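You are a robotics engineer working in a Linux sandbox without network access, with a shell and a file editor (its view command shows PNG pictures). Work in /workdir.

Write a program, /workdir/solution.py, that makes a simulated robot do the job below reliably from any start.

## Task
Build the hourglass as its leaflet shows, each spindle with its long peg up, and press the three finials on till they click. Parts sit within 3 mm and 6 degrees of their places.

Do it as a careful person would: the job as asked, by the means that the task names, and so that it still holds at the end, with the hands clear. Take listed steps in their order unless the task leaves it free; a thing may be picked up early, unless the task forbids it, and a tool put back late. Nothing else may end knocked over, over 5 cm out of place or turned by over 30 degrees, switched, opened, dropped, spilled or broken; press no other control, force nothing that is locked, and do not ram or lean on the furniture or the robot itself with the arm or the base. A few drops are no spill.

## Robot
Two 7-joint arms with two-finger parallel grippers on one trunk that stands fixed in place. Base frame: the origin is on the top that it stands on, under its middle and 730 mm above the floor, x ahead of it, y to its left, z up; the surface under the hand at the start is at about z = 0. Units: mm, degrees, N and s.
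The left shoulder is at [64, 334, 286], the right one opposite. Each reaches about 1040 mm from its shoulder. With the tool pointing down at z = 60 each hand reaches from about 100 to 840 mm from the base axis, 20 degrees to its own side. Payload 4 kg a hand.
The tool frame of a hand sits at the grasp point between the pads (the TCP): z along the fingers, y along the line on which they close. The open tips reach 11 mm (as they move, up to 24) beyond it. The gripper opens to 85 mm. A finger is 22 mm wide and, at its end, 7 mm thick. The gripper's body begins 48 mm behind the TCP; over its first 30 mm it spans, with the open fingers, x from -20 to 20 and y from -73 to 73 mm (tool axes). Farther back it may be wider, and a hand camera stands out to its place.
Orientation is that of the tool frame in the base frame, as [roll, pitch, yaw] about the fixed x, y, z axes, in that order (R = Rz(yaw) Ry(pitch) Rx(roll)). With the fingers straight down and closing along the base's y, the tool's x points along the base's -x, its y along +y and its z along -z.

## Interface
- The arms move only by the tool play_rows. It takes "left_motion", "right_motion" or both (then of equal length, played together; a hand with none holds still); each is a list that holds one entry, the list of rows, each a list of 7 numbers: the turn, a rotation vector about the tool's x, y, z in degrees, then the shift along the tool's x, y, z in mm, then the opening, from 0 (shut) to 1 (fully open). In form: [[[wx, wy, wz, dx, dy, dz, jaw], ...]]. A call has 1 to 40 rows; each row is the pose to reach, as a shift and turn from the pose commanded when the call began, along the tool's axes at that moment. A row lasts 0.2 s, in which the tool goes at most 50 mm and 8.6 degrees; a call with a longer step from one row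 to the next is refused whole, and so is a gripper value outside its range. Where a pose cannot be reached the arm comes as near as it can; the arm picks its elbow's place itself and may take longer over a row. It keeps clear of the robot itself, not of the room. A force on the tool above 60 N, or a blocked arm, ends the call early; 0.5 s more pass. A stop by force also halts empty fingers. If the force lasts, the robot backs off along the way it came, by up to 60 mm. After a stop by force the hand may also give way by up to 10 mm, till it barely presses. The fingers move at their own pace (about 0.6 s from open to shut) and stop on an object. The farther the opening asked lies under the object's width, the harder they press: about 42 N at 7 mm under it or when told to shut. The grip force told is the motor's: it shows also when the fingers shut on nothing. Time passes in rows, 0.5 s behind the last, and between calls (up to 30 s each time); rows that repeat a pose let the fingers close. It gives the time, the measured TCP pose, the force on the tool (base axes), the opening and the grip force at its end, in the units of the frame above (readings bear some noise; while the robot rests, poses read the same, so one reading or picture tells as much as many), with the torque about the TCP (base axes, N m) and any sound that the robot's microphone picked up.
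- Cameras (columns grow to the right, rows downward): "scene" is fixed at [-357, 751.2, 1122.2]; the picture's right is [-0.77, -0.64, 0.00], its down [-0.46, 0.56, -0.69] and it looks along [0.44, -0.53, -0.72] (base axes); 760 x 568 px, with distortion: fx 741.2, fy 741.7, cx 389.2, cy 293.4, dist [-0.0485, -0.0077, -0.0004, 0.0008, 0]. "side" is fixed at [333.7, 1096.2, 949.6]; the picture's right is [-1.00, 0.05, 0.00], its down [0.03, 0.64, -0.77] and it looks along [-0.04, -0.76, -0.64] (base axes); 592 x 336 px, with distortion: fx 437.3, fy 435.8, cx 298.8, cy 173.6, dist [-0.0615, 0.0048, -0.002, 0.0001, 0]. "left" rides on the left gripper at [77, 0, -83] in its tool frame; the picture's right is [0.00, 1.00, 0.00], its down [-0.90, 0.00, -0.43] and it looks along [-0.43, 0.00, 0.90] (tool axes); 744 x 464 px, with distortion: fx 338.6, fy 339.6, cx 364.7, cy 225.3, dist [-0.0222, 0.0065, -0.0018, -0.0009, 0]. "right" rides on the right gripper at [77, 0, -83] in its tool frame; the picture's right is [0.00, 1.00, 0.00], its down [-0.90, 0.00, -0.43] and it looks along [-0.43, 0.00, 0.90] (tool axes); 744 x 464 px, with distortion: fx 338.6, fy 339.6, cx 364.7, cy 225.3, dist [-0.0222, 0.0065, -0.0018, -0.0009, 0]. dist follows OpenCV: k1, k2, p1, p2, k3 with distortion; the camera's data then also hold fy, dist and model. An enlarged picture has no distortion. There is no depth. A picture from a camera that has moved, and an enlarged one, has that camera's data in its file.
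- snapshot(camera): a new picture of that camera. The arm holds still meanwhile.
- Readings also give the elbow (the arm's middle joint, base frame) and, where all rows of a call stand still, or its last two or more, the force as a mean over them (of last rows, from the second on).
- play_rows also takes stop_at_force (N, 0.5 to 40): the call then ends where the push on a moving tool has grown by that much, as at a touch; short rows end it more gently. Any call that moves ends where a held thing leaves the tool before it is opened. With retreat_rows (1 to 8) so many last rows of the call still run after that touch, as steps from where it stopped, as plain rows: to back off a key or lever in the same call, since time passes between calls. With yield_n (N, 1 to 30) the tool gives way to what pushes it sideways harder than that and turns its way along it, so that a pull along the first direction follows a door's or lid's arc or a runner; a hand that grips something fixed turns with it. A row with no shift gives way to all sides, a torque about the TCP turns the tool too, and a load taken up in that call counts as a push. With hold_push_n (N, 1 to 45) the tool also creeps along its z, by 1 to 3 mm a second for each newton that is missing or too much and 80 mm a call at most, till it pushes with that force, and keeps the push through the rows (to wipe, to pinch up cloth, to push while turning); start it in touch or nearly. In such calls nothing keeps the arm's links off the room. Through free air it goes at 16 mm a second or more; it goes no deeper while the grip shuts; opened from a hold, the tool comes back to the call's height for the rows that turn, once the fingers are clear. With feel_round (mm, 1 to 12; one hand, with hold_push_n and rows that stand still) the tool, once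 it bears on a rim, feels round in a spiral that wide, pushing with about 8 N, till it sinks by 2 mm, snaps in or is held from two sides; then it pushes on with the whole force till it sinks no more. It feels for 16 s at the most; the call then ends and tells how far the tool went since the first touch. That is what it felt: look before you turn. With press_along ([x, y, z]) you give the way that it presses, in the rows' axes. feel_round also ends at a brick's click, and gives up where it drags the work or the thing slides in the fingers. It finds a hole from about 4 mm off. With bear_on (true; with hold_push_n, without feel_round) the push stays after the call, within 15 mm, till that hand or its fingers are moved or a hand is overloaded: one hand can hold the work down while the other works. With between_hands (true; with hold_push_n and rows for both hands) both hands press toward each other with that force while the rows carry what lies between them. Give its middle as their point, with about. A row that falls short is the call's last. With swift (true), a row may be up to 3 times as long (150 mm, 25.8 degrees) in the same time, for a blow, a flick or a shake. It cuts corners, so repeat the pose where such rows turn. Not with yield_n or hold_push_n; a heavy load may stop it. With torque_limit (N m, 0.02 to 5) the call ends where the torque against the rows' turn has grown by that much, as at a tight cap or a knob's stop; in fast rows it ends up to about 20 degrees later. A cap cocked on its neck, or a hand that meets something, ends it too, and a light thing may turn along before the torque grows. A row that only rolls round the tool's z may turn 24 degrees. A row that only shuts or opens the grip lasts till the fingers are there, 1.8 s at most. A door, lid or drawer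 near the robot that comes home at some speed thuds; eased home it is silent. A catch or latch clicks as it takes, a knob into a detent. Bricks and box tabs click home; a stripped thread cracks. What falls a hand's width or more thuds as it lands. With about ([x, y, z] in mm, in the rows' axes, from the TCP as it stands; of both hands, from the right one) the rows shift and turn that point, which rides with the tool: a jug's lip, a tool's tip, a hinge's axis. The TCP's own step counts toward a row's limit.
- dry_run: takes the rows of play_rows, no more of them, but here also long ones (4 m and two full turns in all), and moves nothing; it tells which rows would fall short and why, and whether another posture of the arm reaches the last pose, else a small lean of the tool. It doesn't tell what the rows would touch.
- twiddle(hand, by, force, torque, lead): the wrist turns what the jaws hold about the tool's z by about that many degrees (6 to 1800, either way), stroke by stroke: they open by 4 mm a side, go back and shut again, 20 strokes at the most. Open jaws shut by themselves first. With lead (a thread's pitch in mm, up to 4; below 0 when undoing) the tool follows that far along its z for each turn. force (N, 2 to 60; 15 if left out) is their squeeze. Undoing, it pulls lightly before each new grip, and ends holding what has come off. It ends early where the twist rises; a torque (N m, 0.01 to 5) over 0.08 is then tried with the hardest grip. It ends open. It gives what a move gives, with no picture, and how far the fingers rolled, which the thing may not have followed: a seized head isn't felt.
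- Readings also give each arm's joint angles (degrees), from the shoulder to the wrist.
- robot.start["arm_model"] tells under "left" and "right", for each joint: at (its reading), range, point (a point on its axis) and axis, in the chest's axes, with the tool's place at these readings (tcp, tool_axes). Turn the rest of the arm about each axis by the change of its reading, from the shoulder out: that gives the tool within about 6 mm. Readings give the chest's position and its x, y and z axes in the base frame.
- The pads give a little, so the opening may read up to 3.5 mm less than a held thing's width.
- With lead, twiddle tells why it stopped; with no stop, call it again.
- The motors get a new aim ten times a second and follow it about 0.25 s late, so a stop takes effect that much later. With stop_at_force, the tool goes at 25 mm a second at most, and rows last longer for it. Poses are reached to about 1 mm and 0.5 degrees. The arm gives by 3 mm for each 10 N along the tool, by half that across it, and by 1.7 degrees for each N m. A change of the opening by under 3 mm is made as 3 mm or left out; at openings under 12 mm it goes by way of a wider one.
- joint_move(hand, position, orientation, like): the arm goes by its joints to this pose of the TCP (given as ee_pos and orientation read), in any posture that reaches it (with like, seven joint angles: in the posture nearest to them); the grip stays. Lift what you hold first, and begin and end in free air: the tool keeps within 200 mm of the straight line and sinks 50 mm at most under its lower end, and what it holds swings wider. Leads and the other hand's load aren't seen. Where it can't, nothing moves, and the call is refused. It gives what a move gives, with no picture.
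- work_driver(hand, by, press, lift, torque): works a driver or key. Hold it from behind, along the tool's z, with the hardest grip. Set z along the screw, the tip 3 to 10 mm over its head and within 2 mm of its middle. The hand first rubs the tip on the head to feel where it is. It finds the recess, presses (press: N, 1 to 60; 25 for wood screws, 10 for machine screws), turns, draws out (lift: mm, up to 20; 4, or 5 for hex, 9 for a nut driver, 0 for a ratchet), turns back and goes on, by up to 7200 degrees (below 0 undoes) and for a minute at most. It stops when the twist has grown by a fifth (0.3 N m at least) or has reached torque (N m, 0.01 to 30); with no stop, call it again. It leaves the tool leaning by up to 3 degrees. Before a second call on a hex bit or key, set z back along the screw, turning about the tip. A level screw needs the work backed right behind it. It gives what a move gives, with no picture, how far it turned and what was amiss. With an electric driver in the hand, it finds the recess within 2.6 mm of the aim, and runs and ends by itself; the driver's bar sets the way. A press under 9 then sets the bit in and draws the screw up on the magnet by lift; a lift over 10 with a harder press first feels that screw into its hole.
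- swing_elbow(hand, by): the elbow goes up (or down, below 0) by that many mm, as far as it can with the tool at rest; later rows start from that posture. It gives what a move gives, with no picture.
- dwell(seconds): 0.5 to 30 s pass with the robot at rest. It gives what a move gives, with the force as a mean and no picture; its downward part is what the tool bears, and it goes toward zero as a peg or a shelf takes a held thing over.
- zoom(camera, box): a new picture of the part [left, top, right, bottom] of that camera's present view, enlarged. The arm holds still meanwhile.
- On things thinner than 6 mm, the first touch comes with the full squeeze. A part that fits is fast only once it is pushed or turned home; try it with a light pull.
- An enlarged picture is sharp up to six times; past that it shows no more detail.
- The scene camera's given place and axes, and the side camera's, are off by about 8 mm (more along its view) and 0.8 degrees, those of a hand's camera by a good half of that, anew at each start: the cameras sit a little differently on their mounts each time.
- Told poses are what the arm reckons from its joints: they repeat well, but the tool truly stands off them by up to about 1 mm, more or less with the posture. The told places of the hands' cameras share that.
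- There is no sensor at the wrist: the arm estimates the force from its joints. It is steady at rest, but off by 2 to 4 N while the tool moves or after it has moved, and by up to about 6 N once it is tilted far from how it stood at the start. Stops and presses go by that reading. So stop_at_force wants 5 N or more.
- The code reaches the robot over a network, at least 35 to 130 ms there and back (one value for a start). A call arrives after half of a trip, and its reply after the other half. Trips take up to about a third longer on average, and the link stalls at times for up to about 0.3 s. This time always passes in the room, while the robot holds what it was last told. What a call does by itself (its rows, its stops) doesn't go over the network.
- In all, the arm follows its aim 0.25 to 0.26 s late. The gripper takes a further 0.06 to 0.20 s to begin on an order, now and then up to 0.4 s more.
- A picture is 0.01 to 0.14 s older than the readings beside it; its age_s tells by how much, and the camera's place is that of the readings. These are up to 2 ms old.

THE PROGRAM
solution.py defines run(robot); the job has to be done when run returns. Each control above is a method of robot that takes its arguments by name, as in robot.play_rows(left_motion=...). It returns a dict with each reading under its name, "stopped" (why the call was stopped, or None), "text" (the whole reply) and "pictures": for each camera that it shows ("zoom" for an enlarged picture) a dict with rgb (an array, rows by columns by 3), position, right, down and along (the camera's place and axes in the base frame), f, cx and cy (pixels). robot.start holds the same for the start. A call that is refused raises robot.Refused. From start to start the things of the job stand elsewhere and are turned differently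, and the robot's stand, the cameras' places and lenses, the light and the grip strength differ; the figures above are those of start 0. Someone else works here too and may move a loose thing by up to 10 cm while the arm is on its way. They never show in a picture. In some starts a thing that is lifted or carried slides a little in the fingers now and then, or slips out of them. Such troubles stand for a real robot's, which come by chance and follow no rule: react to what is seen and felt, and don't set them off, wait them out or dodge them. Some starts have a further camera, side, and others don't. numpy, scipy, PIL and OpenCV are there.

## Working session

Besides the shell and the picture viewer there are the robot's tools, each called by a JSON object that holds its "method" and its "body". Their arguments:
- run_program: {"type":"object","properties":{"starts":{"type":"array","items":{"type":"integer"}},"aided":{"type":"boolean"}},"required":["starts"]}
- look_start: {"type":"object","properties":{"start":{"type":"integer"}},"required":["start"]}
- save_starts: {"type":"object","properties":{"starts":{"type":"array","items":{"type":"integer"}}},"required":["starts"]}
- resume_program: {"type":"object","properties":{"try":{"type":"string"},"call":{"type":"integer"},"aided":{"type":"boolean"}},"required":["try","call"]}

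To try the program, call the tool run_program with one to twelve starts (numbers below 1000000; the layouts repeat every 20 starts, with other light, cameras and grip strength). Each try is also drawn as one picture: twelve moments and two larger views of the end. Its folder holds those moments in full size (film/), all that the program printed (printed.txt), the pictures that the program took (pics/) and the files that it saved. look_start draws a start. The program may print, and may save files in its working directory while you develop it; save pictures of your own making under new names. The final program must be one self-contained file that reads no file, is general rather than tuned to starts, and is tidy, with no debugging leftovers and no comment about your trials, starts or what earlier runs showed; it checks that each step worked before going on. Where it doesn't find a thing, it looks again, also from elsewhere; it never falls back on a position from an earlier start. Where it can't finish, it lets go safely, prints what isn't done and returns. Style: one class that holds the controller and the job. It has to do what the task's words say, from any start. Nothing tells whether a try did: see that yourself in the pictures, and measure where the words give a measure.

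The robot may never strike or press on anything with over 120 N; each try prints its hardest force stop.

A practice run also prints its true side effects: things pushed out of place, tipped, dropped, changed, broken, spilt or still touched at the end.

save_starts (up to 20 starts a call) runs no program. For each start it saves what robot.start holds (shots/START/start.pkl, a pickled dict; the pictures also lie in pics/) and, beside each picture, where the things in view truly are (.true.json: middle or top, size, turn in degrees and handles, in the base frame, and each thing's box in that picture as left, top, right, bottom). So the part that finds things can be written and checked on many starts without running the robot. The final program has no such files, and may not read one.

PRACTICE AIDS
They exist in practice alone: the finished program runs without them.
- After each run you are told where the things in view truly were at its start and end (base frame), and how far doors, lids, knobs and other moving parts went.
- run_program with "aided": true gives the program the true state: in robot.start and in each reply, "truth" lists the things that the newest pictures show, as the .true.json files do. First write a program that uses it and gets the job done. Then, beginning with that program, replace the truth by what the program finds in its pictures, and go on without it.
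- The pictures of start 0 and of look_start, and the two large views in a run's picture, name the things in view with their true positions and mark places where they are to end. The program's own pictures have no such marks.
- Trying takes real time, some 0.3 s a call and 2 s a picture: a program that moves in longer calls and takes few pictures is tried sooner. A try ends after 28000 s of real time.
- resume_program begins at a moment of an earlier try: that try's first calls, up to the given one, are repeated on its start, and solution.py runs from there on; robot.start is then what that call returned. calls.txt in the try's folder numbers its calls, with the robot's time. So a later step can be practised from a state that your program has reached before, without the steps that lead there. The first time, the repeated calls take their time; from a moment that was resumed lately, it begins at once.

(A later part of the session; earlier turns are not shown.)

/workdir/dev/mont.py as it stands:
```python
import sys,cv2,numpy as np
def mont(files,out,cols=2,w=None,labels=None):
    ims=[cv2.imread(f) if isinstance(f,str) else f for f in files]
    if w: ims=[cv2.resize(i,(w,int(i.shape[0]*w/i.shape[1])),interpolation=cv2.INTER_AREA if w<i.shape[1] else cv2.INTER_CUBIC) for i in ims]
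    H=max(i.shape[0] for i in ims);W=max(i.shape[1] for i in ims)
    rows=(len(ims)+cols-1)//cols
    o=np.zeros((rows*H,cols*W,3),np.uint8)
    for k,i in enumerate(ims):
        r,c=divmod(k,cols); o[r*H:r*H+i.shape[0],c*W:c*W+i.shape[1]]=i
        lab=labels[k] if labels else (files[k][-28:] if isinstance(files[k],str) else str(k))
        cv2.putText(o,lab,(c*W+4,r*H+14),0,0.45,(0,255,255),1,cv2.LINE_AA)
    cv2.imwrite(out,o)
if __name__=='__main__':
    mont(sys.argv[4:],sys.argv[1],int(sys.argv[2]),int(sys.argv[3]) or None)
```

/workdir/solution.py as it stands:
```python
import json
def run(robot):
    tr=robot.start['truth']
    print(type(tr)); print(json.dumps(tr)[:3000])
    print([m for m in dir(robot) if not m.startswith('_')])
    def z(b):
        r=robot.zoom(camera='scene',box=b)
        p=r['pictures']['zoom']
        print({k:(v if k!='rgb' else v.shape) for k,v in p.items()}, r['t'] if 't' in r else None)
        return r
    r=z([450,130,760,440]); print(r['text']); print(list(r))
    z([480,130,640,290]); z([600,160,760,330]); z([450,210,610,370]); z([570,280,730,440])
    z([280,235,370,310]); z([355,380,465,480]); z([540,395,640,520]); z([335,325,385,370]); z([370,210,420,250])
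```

{"method": "run_program", "body": {"starts": [9], "aided": true}}

```text
start 9: the program ran to its end; ended at 1 s after 10 calls; force stops 0; side effects: none; picture: runs/002_start9/film.png
truly, at the start (base frame, mm): hourglass foot middle [241.0, -299.0, 11.0], turned -95.0 degrees; cork seat middle [147.0, -456.0, 7.0], turned -61.0 degrees; sand glass middle [114.0, -805.0, 72.0], turned 55.0 degrees; knobbed hourglass top middle [78.0, -594.0, 16.0], turned 105.0 degrees; turned spindle middle [330.0, -73.0, 21.0], turned -92.0 degrees; turned spindle middle [328.0, -123.0, 21.0], turned -92.0 degrees; turned spindle middle [326.0, -173.0, 21.0], turned -92.0 degrees; acorn finial middle [412.0, -312.0, 13.0], turned 5.0 degrees; acorn finial middle [10.0, -124.0, 13.0], turned -152.0 degrees; acorn finial middle [278.0, 22.0, 13.0], turned 45.0 degrees; hourglass leaflet middle [411.0, -684.0, 133.0], turned -104.0 degrees; spindle cradle middle [321.0, -122.0, 9.0], turned -92.0 degrees
truly, at the end (base frame, mm): hourglass foot middle [241.0, -299.0, 11.0], turned -95.0 degrees; cork seat middle [147.0, -456.0, 7.0], turned -61.0 degrees; sand glass middle [114.0, -805.0, 72.0], turned 55.0 degrees; knobbed hourglass top middle [78.0, -594.0, 16.0], turned 105.0 degrees; turned spindle middle [330.0, -73.0, 21.0], turned -92.0 degrees; turned spindle middle [328.0, -123.0, 21.0], turned -92.0 degrees; turned spindle middle [326.0, -173.0, 21.0], turned -92.0 degrees; acorn finial middle [412.0, -312.0, 13.0], turned 5.0 degrees; acorn finial middle [10.0, -124.0, 13.0], turned -152.0 degrees; acorn finial middle [278.0, 22.0, 13.0], turned 45.0 degrees; hourglass leaflet middle [411.0, -684.0, 133.0], turned -104.0 degrees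; spindle cradle middle [321.0, -122.0, 9.0], turned -92.0 degrees
1 times; it has an f, cx and cy of its own
['stopped', 'text', '1.81 times; it has an f, cx and cy of its own', 'truth', 'pictures']
{'position': array([-401.5, -946.5,  696.4]), 'right': array([ 0.6296, -0.7769,  0.    ]), 'down': array([-0.4851, -0.3931, -0.7811]), 'along': array([ 0.6068,  0.4918, -0.6244]), 'f': 2517.7, 'cx': -225.9, 'cy': 580.3, 'age_s': 0.125, 'rgb': (568, 760, 3)} None
{'position': array([-401.5, -946.5,  696.4]), 'right': array([ 0.6296, -0.7769,  0.    ]), 'down': array([-0.4851, -0.3931, -0.7811]), 'along': array([ 0.6068,  0.4918, -0.6244]), 'f': 2354.1, 'cx': -572.3, 'cy': 445.8, 'age_s': 0.111, 'rgb': (568, 760, 3)} None
{'position': array([-401.5, -946.5,  696.4]), 'right': array([ 0.6296, -0.7769,  0.    ]), 'down': array([-0.4851, -0.3931, -0.7811]), 'along': array([ 0.6068,  0.4918, -0.6244]), 'f': 2525.6, 'cx': -120.0, 'cy': 296.0, 'age_s': 0.131, 'rgb': (568, 760, 3)} None
{'position': array([-401.5, -946.5,  696.4]), 'right': array([ 0.6296, -0.7769,  0.    ]), 'down': array([-0.4851, -0.3931, -0.7811]), 'along': array([ 0.6068,  0.4918, -0.6244]), 'f': 2504.5, 'cx': -543.8, 'cy': 47.2, 'age_s': 0.117, 'rgb': (568, 760, 3)} None
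{'position': array([-401.5, -946.5,  696.4]), 'right': array([ 0.6296, -0.7769,  0.    ]), 'down': array([-0.4851, -0.3931, -0.7811]), 'along': array([ 0.6068,  0.4918, -0.6244]), 'f': 5402.3, 'cx': 866.4, 'cy': 442.4, 'age_s': 0.137, 'rgb': (568, 760, 3)} None
{'position': array([-401.5, -946.5,  696.4]), 'right': array([ 0.6296, -0.7769,  0.    ]), 'down': array([-0.4851, -0.3931, -0.7811]), 'along': array([ 0.6068,  0.4918, -0.6244]), 'f': 4031.3, 'cx': 262.2, 'cy': -488.9, 'age_s': 0.113, 'rgb': (568, 760, 3)} None
{'position': array([-401.5, -946.5,  696.4]), 'right': array([ 0.6296, -0.7769,  0.    ]), 'down': array([-0.4851, -0.3931, -0.7811]), 'along': array([ 0.6068,  0.4918, -0.6244]), 'f': 3189.5, 'cx': -524.3, 'cy': -455.1, 'age_s': 0.123, 'rgb': (568, 760, 3)} None
{'position': array([-401.5, -946.5,  696.4]), 'right': array([ 0.6296, -0.7769,  0.    ]), 'down': array([-0.4851, -0.3931, -0.7811]), 'along': array([ 0.6068,  0.4918, -0.6244]), 'f': 9003.9, 'cx': 748.6, 'cy': -398.3, 'age_s': 0.133, 'rgb': (568, 760, 3)} None
{'position': array([-401.5, -946.5,  696.4]), 'right': array([ 0.6296, -0.7769,  0.    ]), 'down': array([-0.4851, -0.3931, -0.7811]), 'along': array([ 0.6068,  0.4918, -0.6244]), 'f': 10150.9, 'cx': 297.3, 'cy': 1185.0, 'age_s': 0.132, 'rgb': (568, 760, 3)} None
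```

```bash
cd /workdir; ls runs/002_start9 runs/002_start9/pics; head -c 4200 runs/002_start9/printed.txt | tail -c 2000; cat runs/002_start9/calls.txt; cd runs/002_start9/pics; python3 /workdir/dev/mont.py /workdir/v/a.png 2 0 00{2,3,4,5}*zoom.png;  python3 /workdir/dev/mont.py /workdir/v/b.png 3 640 00{6,7,8,9}*zoom.png 010*zoom.png
```

```text
runs/002_start9:
calls.txt
film
film.png
pics
printed.txt
solution.py

runs/002_start9/pics:
000_left.json
000_left.png
000_right.json
000_right.png
000_scene.json
000_scene.png
000_side.json
000_side.png
001_zoom.json
001_zoom.png
002_zoom.json
002_zoom.png
003_zoom.json
003_zoom.png
004_zoom.json
004_zoom.png
005_zoom.json
005_zoom.png
006_zoom.json
006_zoom.png
007_zoom.json
007_zoom.png
008_zoom.json
008_zoom.png
009_zoom.json
009_zoom.png
010_zoom.json
010_zoom.png
296, -0.7769,  0.    ]), 'down': array([-0.4851, -0.3931, -0.7811]), 'along': array([ 0.6068,  0.4918, -0.6244]), 'f': 2517.7, 'cx': -225.9, 'cy': 580.3, 'age_s': 0.125, 'rgb': (568, 760, 3)} None
{'position': array([-401.5, -946.5,  696.4]), 'right': array([ 0.6296, -0.7769,  0.    ]), 'down': array([-0.4851, -0.3931, -0.7811]), 'along': array([ 0.6068,  0.4918, -0.6244]), 'f': 2354.1, 'cx': -572.3, 'cy': 445.8, 'age_s': 0.111, 'rgb': (568, 760, 3)} None
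{'position': array([-401.5, -946.5,  696.4]), 'right': array([ 0.6296, -0.7769,  0.    ]), 'down': array([-0.4851, -0.3931, -0.7811]), 'along': array([ 0.6068,  0.4918, -0.6244]), 'f': 2525.6, 'cx': -120.0, 'cy': 296.0, 'age_s': 0.131, 'rgb': (568, 760, 3)} None
{'position': array([-401.5, -946.5,  696.4]), 'right': array([ 0.6296, -0.7769,  0.    ]), 'down': array([-0.4851, -0.3931, -0.7811]), 'along': array([ 0.6068,  0.4918, -0.6244]), 'f': 2504.5, 'cx': -543.8, 'cy': 47.2, 'age_s': 0.117, 'rgb': (568, 760, 3)} None
{'position': array([-401.5, -946.5,  696.4]), 'right': array([ 0.6296, -0.7769,  0.    ]), 'down': array([-0.4851, -0.3931, -0.7811]), 'along': array([ 0.6068,  0.4918, -0.6244]), 'f': 5402.3, 'cx': 866.4, 'cy': 442.4, 'age_s': 0.137, 'rgb': (568, 760, 3)} None
{'position': array([-401.5, -946.5,  696.4]), 'right': array([ 0.6296, -0.7769,  0.    ]), 'down': array([-0.4851, -0.3931, -0.7811]), 'along': array([ 0.6068,  0.4918, -0.6244]), 'f': 4031.3, 'cx': 262.2, 'cy': -488.9, 'age_s': 0.113, 'rgb': (568, 760, 3)} None
{'position': array([-401.5, -946.5,  696.4]), 'right': array([ 0.6296, -0.7769,  0.    ]), 'down': array([-0.4851, -0.3931, -0.7811]), 'along': array([ 0.6068,  0.4918, -0.6244]), 'f': 3189.5, 'cx': -524.3, 'cy': -455.1, 'age_s': 0.123, 'rgb': (568, 760, 3)} None
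{'position': array([-401.5, -946.5,  696.4]), 'right': array([ 0.6296, -0.7769,  0.    ]), 'down': array([-0.4851, -0.3931, -0.7811]), 'along': array([ 0.6068,  0.4918, -0.6244]), 'f': 9003.9, 'cx': 748.6, 'cy': -398.3, 'age_s1 0.1 s zoom
2 0.3 s zoom
3 0.4 s zoom
4 0.5 s zoom
5 0.6 s zoom
6 0.7 s zoom
7 0.8 s zoom
8 1.0 s zoom
9 1.1 s zoom
10 1.2 s zoom
```

View /workdir/v/a.png

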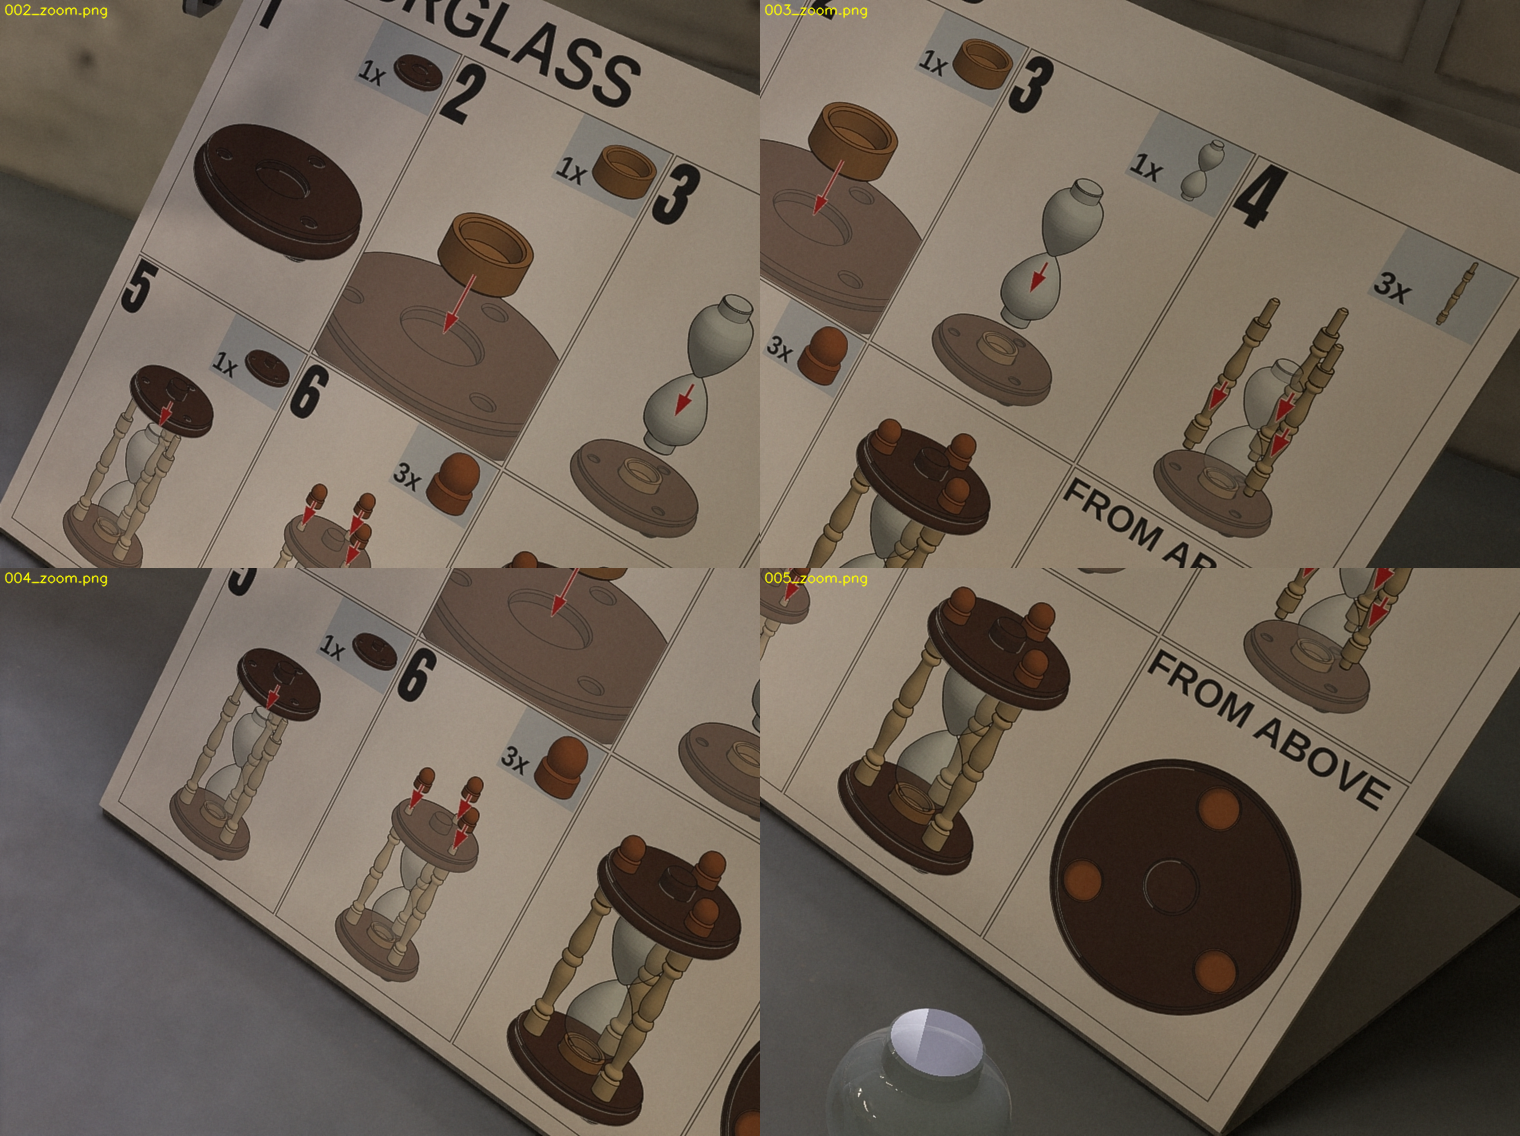

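View /workdir/v/b.png

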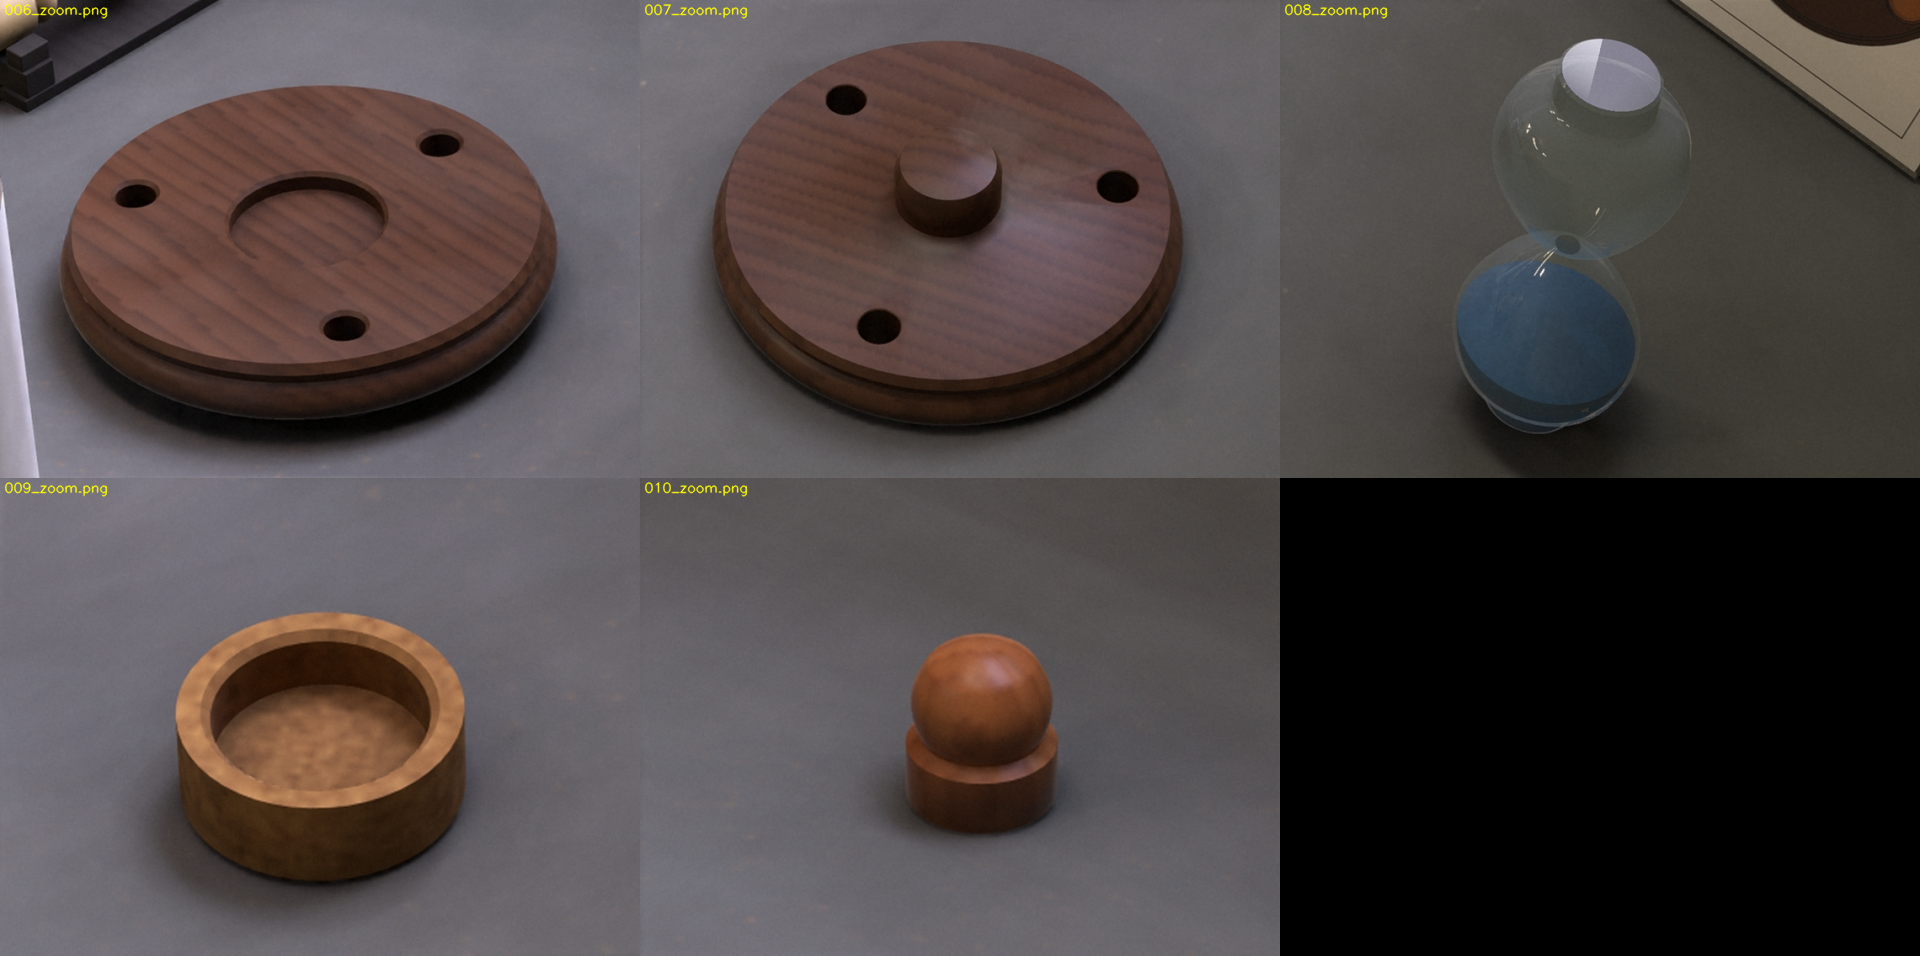

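```bash
cd /workdir; head -c 900 runs/002_start9/printed.txt; echo; grep -n "^\['" runs/002_start9/printed.txt | head -3; python3 - <<'E'
import pickle,numpy as np
np.set_printoptions(precision=2,suppress=True,linewidth=160)
from scipy.spatial.transform import Rotation as Ro
for i in [0,1,9,14]:
    s=pickle.load(open(f'shots/{i}/start.pkl','rb'))
    for h in ['left','right']:
        m=s['arm_model'][h]
        P=np.array(m['point']);A=np.array(m['axis']);q=-np.radians(m['at'])
        R=np.eye(3);t=np.zeros(3);out=[]
        for p,a,d in zip(P,A,q):
            a=a/np.linalg.norm(a)
            out.append(np.r_[R@p+t,R@a])
            r=Ro.from_rotvec(a*d).as_matrix()
            t=R@(p-r@p)+t;R=R@r
        print(i,h,m['at'],m['range'][3])
        if i==0: print(np.array(out))
        print(R@np.array(m['tcp'])+t,(R@np.array(m['tool_axes']).T).T.ravel())
    for h in ['left','right']:
        p=s['pictures'][h]; Rt=Ro.from_euler('xyz',s[h+'_orientation'],degrees=True).as_matrix()
        print(h,Rt.T@(p['position']-s[h+'_ee_pos']),Rt.T@p['along'],p['f'],p['fy'],p['cx'],p['cy'],p['dist'])
E
```

```text
<class 'list'>
[{"name": "hourglass foot", "centre": [241.0, -299.0, 11.0], "size": [122.0, 122.0, 22.0], "yaw": -95.0, "tilt": 0, "foot_top_z": [0.0, 22.0]}, {"name": "cork seat", "centre": [147.0, -456.0, 7.0], "size": [37.0, 37.0, 14.0], "yaw": -61.0, "tilt": 0, "foot_top_z": [0.0, 14.0]}, {"name": "sand glass", "centre": [114.0, -805.0, 72.0], "size": [53.0, 53.0, 144.0], "yaw": 55.0, "tilt": 0, "foot_top_z": [0.0, 144.0]}, {"name": "knobbed hourglass top", "centre": [78.0, -594.0, 16.0], "size": [122.0, 122.0, 32.0], "yaw": 105.0, "tilt": 0, "foot_top_z": [0.0, 32.0]}, {"name": "turned spindle", "centre": [330.0, -73.0, 21.0], "size": [18.0, 18.0, 177.0], "yaw": -92.0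, "tilt": 90, "foot_top_z": [12.0, 30.0]}, {"name": "turned spindle", "centre": [328.0, -123.0, 21.0], "size": [18.0, 18.0, 177.0], "yaw": -92.0, "tilt": 90, "foot_top_z": [12.0, 30.0]}, {"name": "turned spindle", "cent
3:['Refused', 'start']
6:['stopped', 'text', '1.81 times; it has an f, cx and cy of its own', 'truth', 'pictures']
0 left [43.81, 30.28, 71.34, 91.34, -29.07, 79.5, -149.39] [2.0, 145.0]
[[  60.    330.   -128.3     0.      0.     -1.  ]
 [  59.97  335.38    0.      0.      1.      0.  ]
 [  59.96  341.81  210.4    -0.      0.      1.  ]
 [  59.89  335.38  420.86   -0.      1.      0.  ]
 [  59.93  329.04  629.34   -0.     -0.      1.  ]
 [  59.91  328.84  735.18    0.      1.      0.  ]
 [  59.82  328.62  902.68   -0.      0.      1.  ]]
[  59.78  328.57 1044.68] [-1. -0. -0.  0. -1.  0. -0.  0.  1.]
0 right [15.92, 23.25, -24.3, 78.83, 9.47, 79.91, 139.84] [2.0, 145.0]
[[  60.   -330.   -128.3     0.      0.      1.  ]
 [  60.02 -335.41    0.      0.      1.      0.  ]
 [  60.02 -341.73  210.39    0.     -0.     -1.  ]
 [  59.95 -335.3   420.81   -0.      1.      0.  ]
 [  60.02 -328.94  629.26   -0.      0.     -1.  ]
 [  59.98 -328.85  735.2     0.      1.     -0.  ]
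 [  60.04 -328.63  902.7    -0.     -0.     -1.  ]]
[  60.06 -328.67 1044.7 ] [-1.  0.  0. -0. -1. -0.  0.  0.  1.]
left [ 77.3  -0.5 -82.1] [-0.43  0.    0.9 ] 338.6 339.6 364.7 225.3 [-0.02  0.01 -0.   -0.    0.  ]
right [ 76.9   0.5 -82.8] [-0.43  0.    0.9 ] 338.6 339.6 364.7 225.3 [-0.02  0.01 -0.   -0.    0.  ]
1 left [-31.68, 29.88, -60.88, 94.81, 27.31, 71.7, 145.17] [2.0, 145.0]
[  59.91  328.71 1044.58] [-1. -0.  0.  0. -1.  0.  0.  0.  1.]
1 right [-25.59, 32.05, -62.83, 86.1, 28.77, 79.38, 141.05] [2.0, 145.0]
[  59.97 -328.63 1044.65] [-1. -0.  0.  0. -1.  0.  0.  0.  1.]
left [ 76.2   0.1 -81.7] [-0.43  0.    0.9 ] 338.6 339.6 364.7 225.3 [-0.02  0.01 -0.   -0.    0.  ]
right [ 76.8  -1.1 -82.8] [-0.43 -0.    0.9 ] 338.6 339.6 364.7 225.3 [-0.02  0.01 -0.   -0.    0.  ]
9 left [50.18, 25.32, -0.71, 67.43, 0.31, 87.21, 129.05] [2.0, 145.0]
[  60.1   328.71 1044.7 ] [-1.  0.  0. -0. -1. -0.  0. -0.  1.]
9 right [23.48, 19.39, 56.85, 100.78, -17.3, 69.21, -141.78] [2.0, 145.0]
[  59.93 -328.55 1044.78] [-1.  0.  0. -0. -1. -0.  0. -0.  1.]
left [ 77.5   -0.16 -81.8 ] [-0.43 -0.    0.9 ] 338.6 339.6 364.7 225.3 [-0.02  0.01 -0.   -0.    0.  ]
right [ 76.5    0.83 -82.8 ] [-0.43 -0.    0.9 ] 338.6 339.6 364.7 225.3 [-0.02  0.01 -0.   -0.    0.  ]
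14 left [40.44, 46.65, 3.83, 39.85, -2.75, 93.63, 142.01] [2.0, 145.0]
[  60.06  328.66 1044.6 ] [-1.  0.  0. -0. -1. -0.  0. -0.  1.]
14 right [-6.57, 20.46, 33.03, 91.66, -11.61, 71.25, -138.18] [2.0, 145.0]
[  59.98 -328.66 1044.56] [-1.  0.  0. -0. -1.  0.  0.  0.  1.]
left [ 77.3    0.14 -81.8 ] [-0.43 -0.    0.9 ] 338.6 339.6 364.7 225.3 [-0.02  0.01 -0.   -0.    0.  ]
right [ 76.16   0.13 -82.83] [-0.43 -0.    0.9 ] 338.6 339.6 364.7 225.3 [-0.02  0.01 -0.   -0.    0.  ]
```

```bash
cd /workdir; cat > dev/base0.py <<'E'
import json, time, pickle
import numpy as np, cv2
from scipy.spatial.transform import Rotation as Ro, Slerp
np.set_printoptions(precision=2,suppress=True,linewidth=170)
def rv(v): return Ro.from_rotvec(np.radians(v)).as_matrix()
def rz(a): return rv([0,0,a])
def ry(a): return rv([0,a,0])
DOWN=np.diag([-1.,1,-1])
class B:
    def __init__(s,robot):
        s.r=robot; s.last=dict(robot.start); s.jaw={h:min(1,s.last[h+'_width']/85) for h in('left','right')}
        s.truth=robot.start.get('truth')
    def take(s,r):
        s.last.update(r); s.rep=r
        if r.get('truth'): s.truth=r['truth']
        return r
    def pose(s,h): return np.array(s.last[h+'_ee_pos']),Ro.from_euler('xyz',s.last[h+'_orientation'],degrees=True).as_matrix()
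    def rows(s,h,p,R,jaw=None,step=45,ang=8,hold=0):
        p0,R0=s.pose(h)
        if R is None:R=R0
        if jaw is not None: s.jaw[h]=jaw
        d=R0.T@(np.array(p)-p0); w=np.degrees(Ro.from_matrix(R0.T@R).as_rotvec())
        n=int(max(1,np.ceil(np.linalg.norm(d)/step),np.ceil(np.linalg.norm(w)/ang)))
        rows=[[*map(float,w*k/n),*map(float,d*k/n),s.jaw[h]] for k in range(1,n+1)]
        return rows+[rows[-1]]*hold
    def go(s,h,p,R=None,jaw=None,step=45,ang=8,hold=0,**kw):
        t=time.time()
        r=s.take(s.r.play_rows(**{h+'_motion':[s.rows(h,p,R,jaw,step,ang,hold)]},**kw))
        s.show(h,p); return r
    def show(s,h,p=None):
        L=s.last
        print(h,'t',L['t'],'want',None if p is None else np.array(p,float),'at',L[h+'_ee_pos'],L[h+'_orientation'],'F',L[h+'_ft_force'],'w',L[h+'_width'],L[h+'_grip_force'],'q',L[h+'_joint angles'],'stop',s.rep['stopped'],list(s.rep.get('pictures',{})),[k for k in s.rep if len(k)>25 or 'sound' in k])
    def thing(s,name): return [t for t in s.truth if name in t['name']]
    def campose(s,h):
        p,R=s.pose(h); c=p+R@[77,0,-83]
        a=np.radians(25.5)
        return c,np.array([R@[0,1,0],R@[-np.cos(a),0,-np.sin(a)],R@[-np.sin(a),0,np.cos(a)]])
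    def zoomat(s,h,P,rad):
        c,M=s.campose(h); v=M@(np.array(P)-c); u=338.6*v[0]/v[2]+364.7; w=339.6*v[1]/v[2]+225.3; r=rad*339/v[2]
        return s.take(s.r.zoom(camera=h,box=[int(max(0,u-r*1.6)),int(max(0,w-r)),int(min(744,u+r*1.6)),int(min(464,w+r))]))
E
cat dev/base0.py > solution.py; cat >> solution.py <<'E'
def run(robot):
    b=B(robot)
    for h in ('left','right'):
        print(b.pose(h))
    T={t['name']:t for t in b.truth}
    sp=b.thing('turned spindle')
    r=b.go('left',[430,225,200],DOWN); print(r['text']); print(list(r))
    def camrel(h,pic):
        p,R=b.pose(h); print('  camrel',R.T@(pic['position']-p),R.T@pic['along'],R.T@pic['right'])
    for k,p in r['pictures'].items():
        if k in('left','right'): camrel(k,p)
    c=np.array(sp[1]['centre'])
    # camera straight down over the middle spindle, picture's right along spindle
    R=rz(sp[1]['yaw']+180-90+90)@DOWN
    R=rz(58)@DOWN@ry(25.5)
    p=c+[0,0,230]-R@[77,0,-83]
    r=b.go('left',p,R,hold=2)
    r=b.take(robot.snapshot(camera='left')); print(r['text']); camrel('left',r['pictures']['left'])
    r=b.zoomat('left',c,65); print(r['text']);camrel('left',r['pictures']['zoom'])
    ax=rz(-122)@[0,1,0]
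    b.zoomat('left',c+ax*65,22); b.zoomat('left',c-ax*65,22); b.zoomat('left',c+ax*22,22); b.zoomat('left',c-ax*22,22)
    R=DOWN@ry(25.5)
    c=np.array(T['knobbed hourglass top']['centre'])
    r=b.go('right',c+[0,0,220]-R@[77,0,-83],R,hold=2)
    r=b.zoomat('right',c,70);camrel('right',r['pictures']['zoom'])
    c=np.array(T['hourglass foot']['centre'])
    R=DOWN@ry(0)
    r=b.go('right',c+[80,0,240]-R@[77,0,-83]+[-150,0,0]+[60,0,0],R,hold=2)
    r=b.zoomat('right',c,70);camrel('right',r['pictures']['zoom'])
    print(robot.dry_run(right_motion=[[[0,0,0,0,0,0,1],[0,0,0,800,0,0,1]]])['text'])
    print(robot.dwell(seconds=0.5)['text'])
E
```

```text
(no output)
```

{"method": "run_program", "body": {"starts": [0], "aided": true}}

```text
start 0: the program ran to its end; ended at 10 s after 14 calls; force stops 0; side effects: none; picture: runs/003_start0/film.png
truly, at the start (base frame, mm): hourglass foot middle [153.0, -100.0, 11.0], turned -11.0 degrees; cork seat middle [288.0, -281.0, 7.0], turned 142.0 degrees; sand glass middle [206.0, -271.0, 72.0], turned -70.0 degrees; knobbed hourglass top middle [343.0, -102.0, 16.0], turned -147.0 degrees; turned spindle middle [456.0, 268.0, 21.0], turned -122.0 degrees; turned spindle middle [429.0, 225.0, 21.0], turned -122.0 degrees; turned spindle middle [403.0, 183.0, 21.0], turned -122.0 degrees; acorn finial middle [281.0, 355.0, 13.0], turned 73.0 degrees; acorn finial middle [305.0, 464.0, 13.0], turned -13.0 degrees; acorn finial middle [208.0, 9.0, 13.0], turned -36.0 degrees; hourglass leaflet middle [558.0, -257.0, 133.0], turned -89.0 degrees; spindle cradle middle [423.0, 229.0, 9.0], turned -122.0 degrees
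truly, at the end (base frame, mm): hourglass foot middle [153.0, -100.0, 11.0], turned -11.0 degrees; cork seat middle [288.0, -281.0, 7.0], turned 142.0 degrees; sand glass middle [206.0, -271.0, 72.0], turned -70.0 degrees; knobbed hourglass top middle [343.0, -102.0, 16.0], turned -147.0 degrees; turned spindle middle [456.0, 268.0, 21.0], turned -122.0 degrees; turned spindle middle [429.0, 225.0, 21.0], turned -122.0 degrees; turned spindle middle [403.0, 183.0, 21.0], turned -122.0 degrees; acorn finial middle [281.0, 355.0, 13.0], turned 73.0 degrees; acorn finial middle [305.0, 464.0, 13.0], turned -13.0 degrees; acorn finial middle [208.0, 9.0, 13.0], turned -36.0 degrees; spindle cradle middle [423.0, 229.0, 9.0], turned -122.0 degrees; hourglass leaflet middle [558.0, -257.0, 133.0], turned -89.0 degrees
ment: [-0.03, 0.0, 0.02]
right_width: 85.1
right_grip_force: 0.0
right_joint angles: [15.9, 23.3, -24.3, 78.8, 9.5, 79.9, 139.8]
right_elbow: [218.9, -291.0, 673.2]
left joints allow a turn about the tool's z of: [360.0, -50.0]
chest position: [0.1, -0.1, 285.9]
chest axes: [[1.0, 0.0, 0.0], [0.0, 1.0, 0.0], [0.0, 0.0, 1.0]]
['stopped', 'text', 't', 'left_ee_pos', 'left_orientation', 'left_ft_force', 'left_moment', 'left_width', 'left_grip_force', 'left_joint angles', 'left_elbow', 'right_ee_pos', 'right_orientation', 'right_ft_force', 'right_moment', 'right_width', 'right_grip_force', 'right_joint angles', 'right_elbow', "left joints allow a turn about the tool's z of", 'chest position', 'chest axes', 'truth', 'pictures']
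left t 4.0 want [446.89 253.64 142.94] at [448.4, 253.4, 142.9] [-180.0, -25.6, -122.3] F [-0.5, 1.4, 2.5] w 85.1 0.1 q [39.5, 67.5, 92.3, 101.5, -65.6, 113.2, -175.4] stop None [] ["left joints allow a turn about the tool's z of"]
taken
  camrel [ 77.07   0.39 -81.72] [-0.43 -0.    0.9 ] [0. 1. 0.]
2.40 times; it has an f, cx and cy of its own
  camrel [ 77.12   0.39 -81.81] [-0.43 -0.    0.9 ] [0. 1. 0.]
right t 6.5 want [ 376.77 -102.    127.94] at [376.3, -102.0, 127.7] [179.8, -25.3, -179.9] F [-0.2, 2.0, 1.2] w 85.1 0.1 q [10.9, 42.1, -26.1, 91.1, 3.4, 71.3, 144.3] stop None [] ["right joints allow a turn about the tool's z of"]
  camrel [ 77.08   0.65 -82.8 ] [-0.43  0.    0.9 ] [ 0.  1. -0.]
right t 8.4 want [ 220. -100.  168.] at [221.2, -100.2, 169.0] [179.9, -0.2, 179.8] F [0.2, 1.4, 0.0] w 85.1 0.0 q [28.5, 10.2, -29.4, 126.4, 6.7, 44.9, 117.5] stop None [] ["right joints allow a turn about the tool's z of"]
  camrel [ 76.79   0.58 -82.73] [-0.43  0.    0.9 ] [-0.  1. -0.]
every row is in reach
t: 9.6
left_ee_pos: [448.3, 253.2, 143.0]
left_orientation: [-179.9, -25.5, -122.3]
left_ft_force: [-0.6, 1.4, 2.8]
left_mean force: [-0.5, 1.45, 2.7]
left_moment: [-0.16, -0.17, 0.41]
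left_width: 85.1
left_grip_force: 0.0
left_joint angles: [39.5, 67.5, 92.3, 101.5, -65.5, 113.1, -175.3]
left_elbow: [369.0, 90.0, 441.1]
right_ee_pos: [221.3, -100.1, 169.0]
right_orientation: [179.9, -0.3, 179.8]
right_ft_force: [0.2, 1.3, 0.0]
right_mean force: [0.16, 1.43, 0.11]
right_moment: [-0.19, -0.04, -0.07]
right_width: 85.1
right_grip_force: 0.0
right_joint angles: [28.4, 10.3, -29.4, 126.3, 6.7, 45.0, 117.6]
right_elbow: [126.1, -301.0, 700.0]
chest position: [0.1, -0.1, 285.9]
chest axes: [[1.0, 0.0, 0.0], [0.0, 1.0, 0.0], [0.0, 0.0, 1.0]]
```

```bash
cd /workdir; head -12 runs/003_start0/printed.txt | cut -c1-300; ls runs/003_start0/pics | tr '\n' ' '; cd runs/003_start0/pics; python3 /workdir/dev/mont.py /workdir/v/a.png 2 0 *zoom.png
```

```text
(array([492.4, 338.8, 276.5]), array([[-1., -0., -0.],
       [-0.,  1.,  0.],
       [ 0.,  0., -1.]]))
(array([451.4, -85.9, 309.9]), array([[-1., -0.,  0.],
       [-0.,  1., -0.],
       [ 0., -0., -1.]]))
left t 1.4 want [430. 225. 200.] at [429.0, 224.9, 199.6] [179.8, 0.1, 180.0] F [-0.3, 0.8, 0.2] w 85.1 0.1 q [65.7, 30.7, 72.9, 109.0, -32.4, 64.9, -160.4] stop None [] ["left joints allow a turn about the tool's z of"]
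t: 1.4
left_ee_pos: [429.0, 224.9, 199.6]
left_orientation: [179.8, 0.1, 180.0]
left_ft_force: [-0.3, 0.8, 0.2]
left_moment: [-0.24, -0.24, 0.06]
000_left.json 000_left.png 000_right.json 000_right.png 000_scene.json 000_scene.png 000_side.json 000_side.png 003_left.json 003_left.png 004_zoom.json 004_zoom.png 005_zoom.json 005_zoom.png 006_zoom.json 006_zoom.png 007_zoom.json 007_zoom.png 008_zoom.json 008_zoom.png 011_zoom.json 011_zoom.png 013_zoom.json 013_zoom.png 
```

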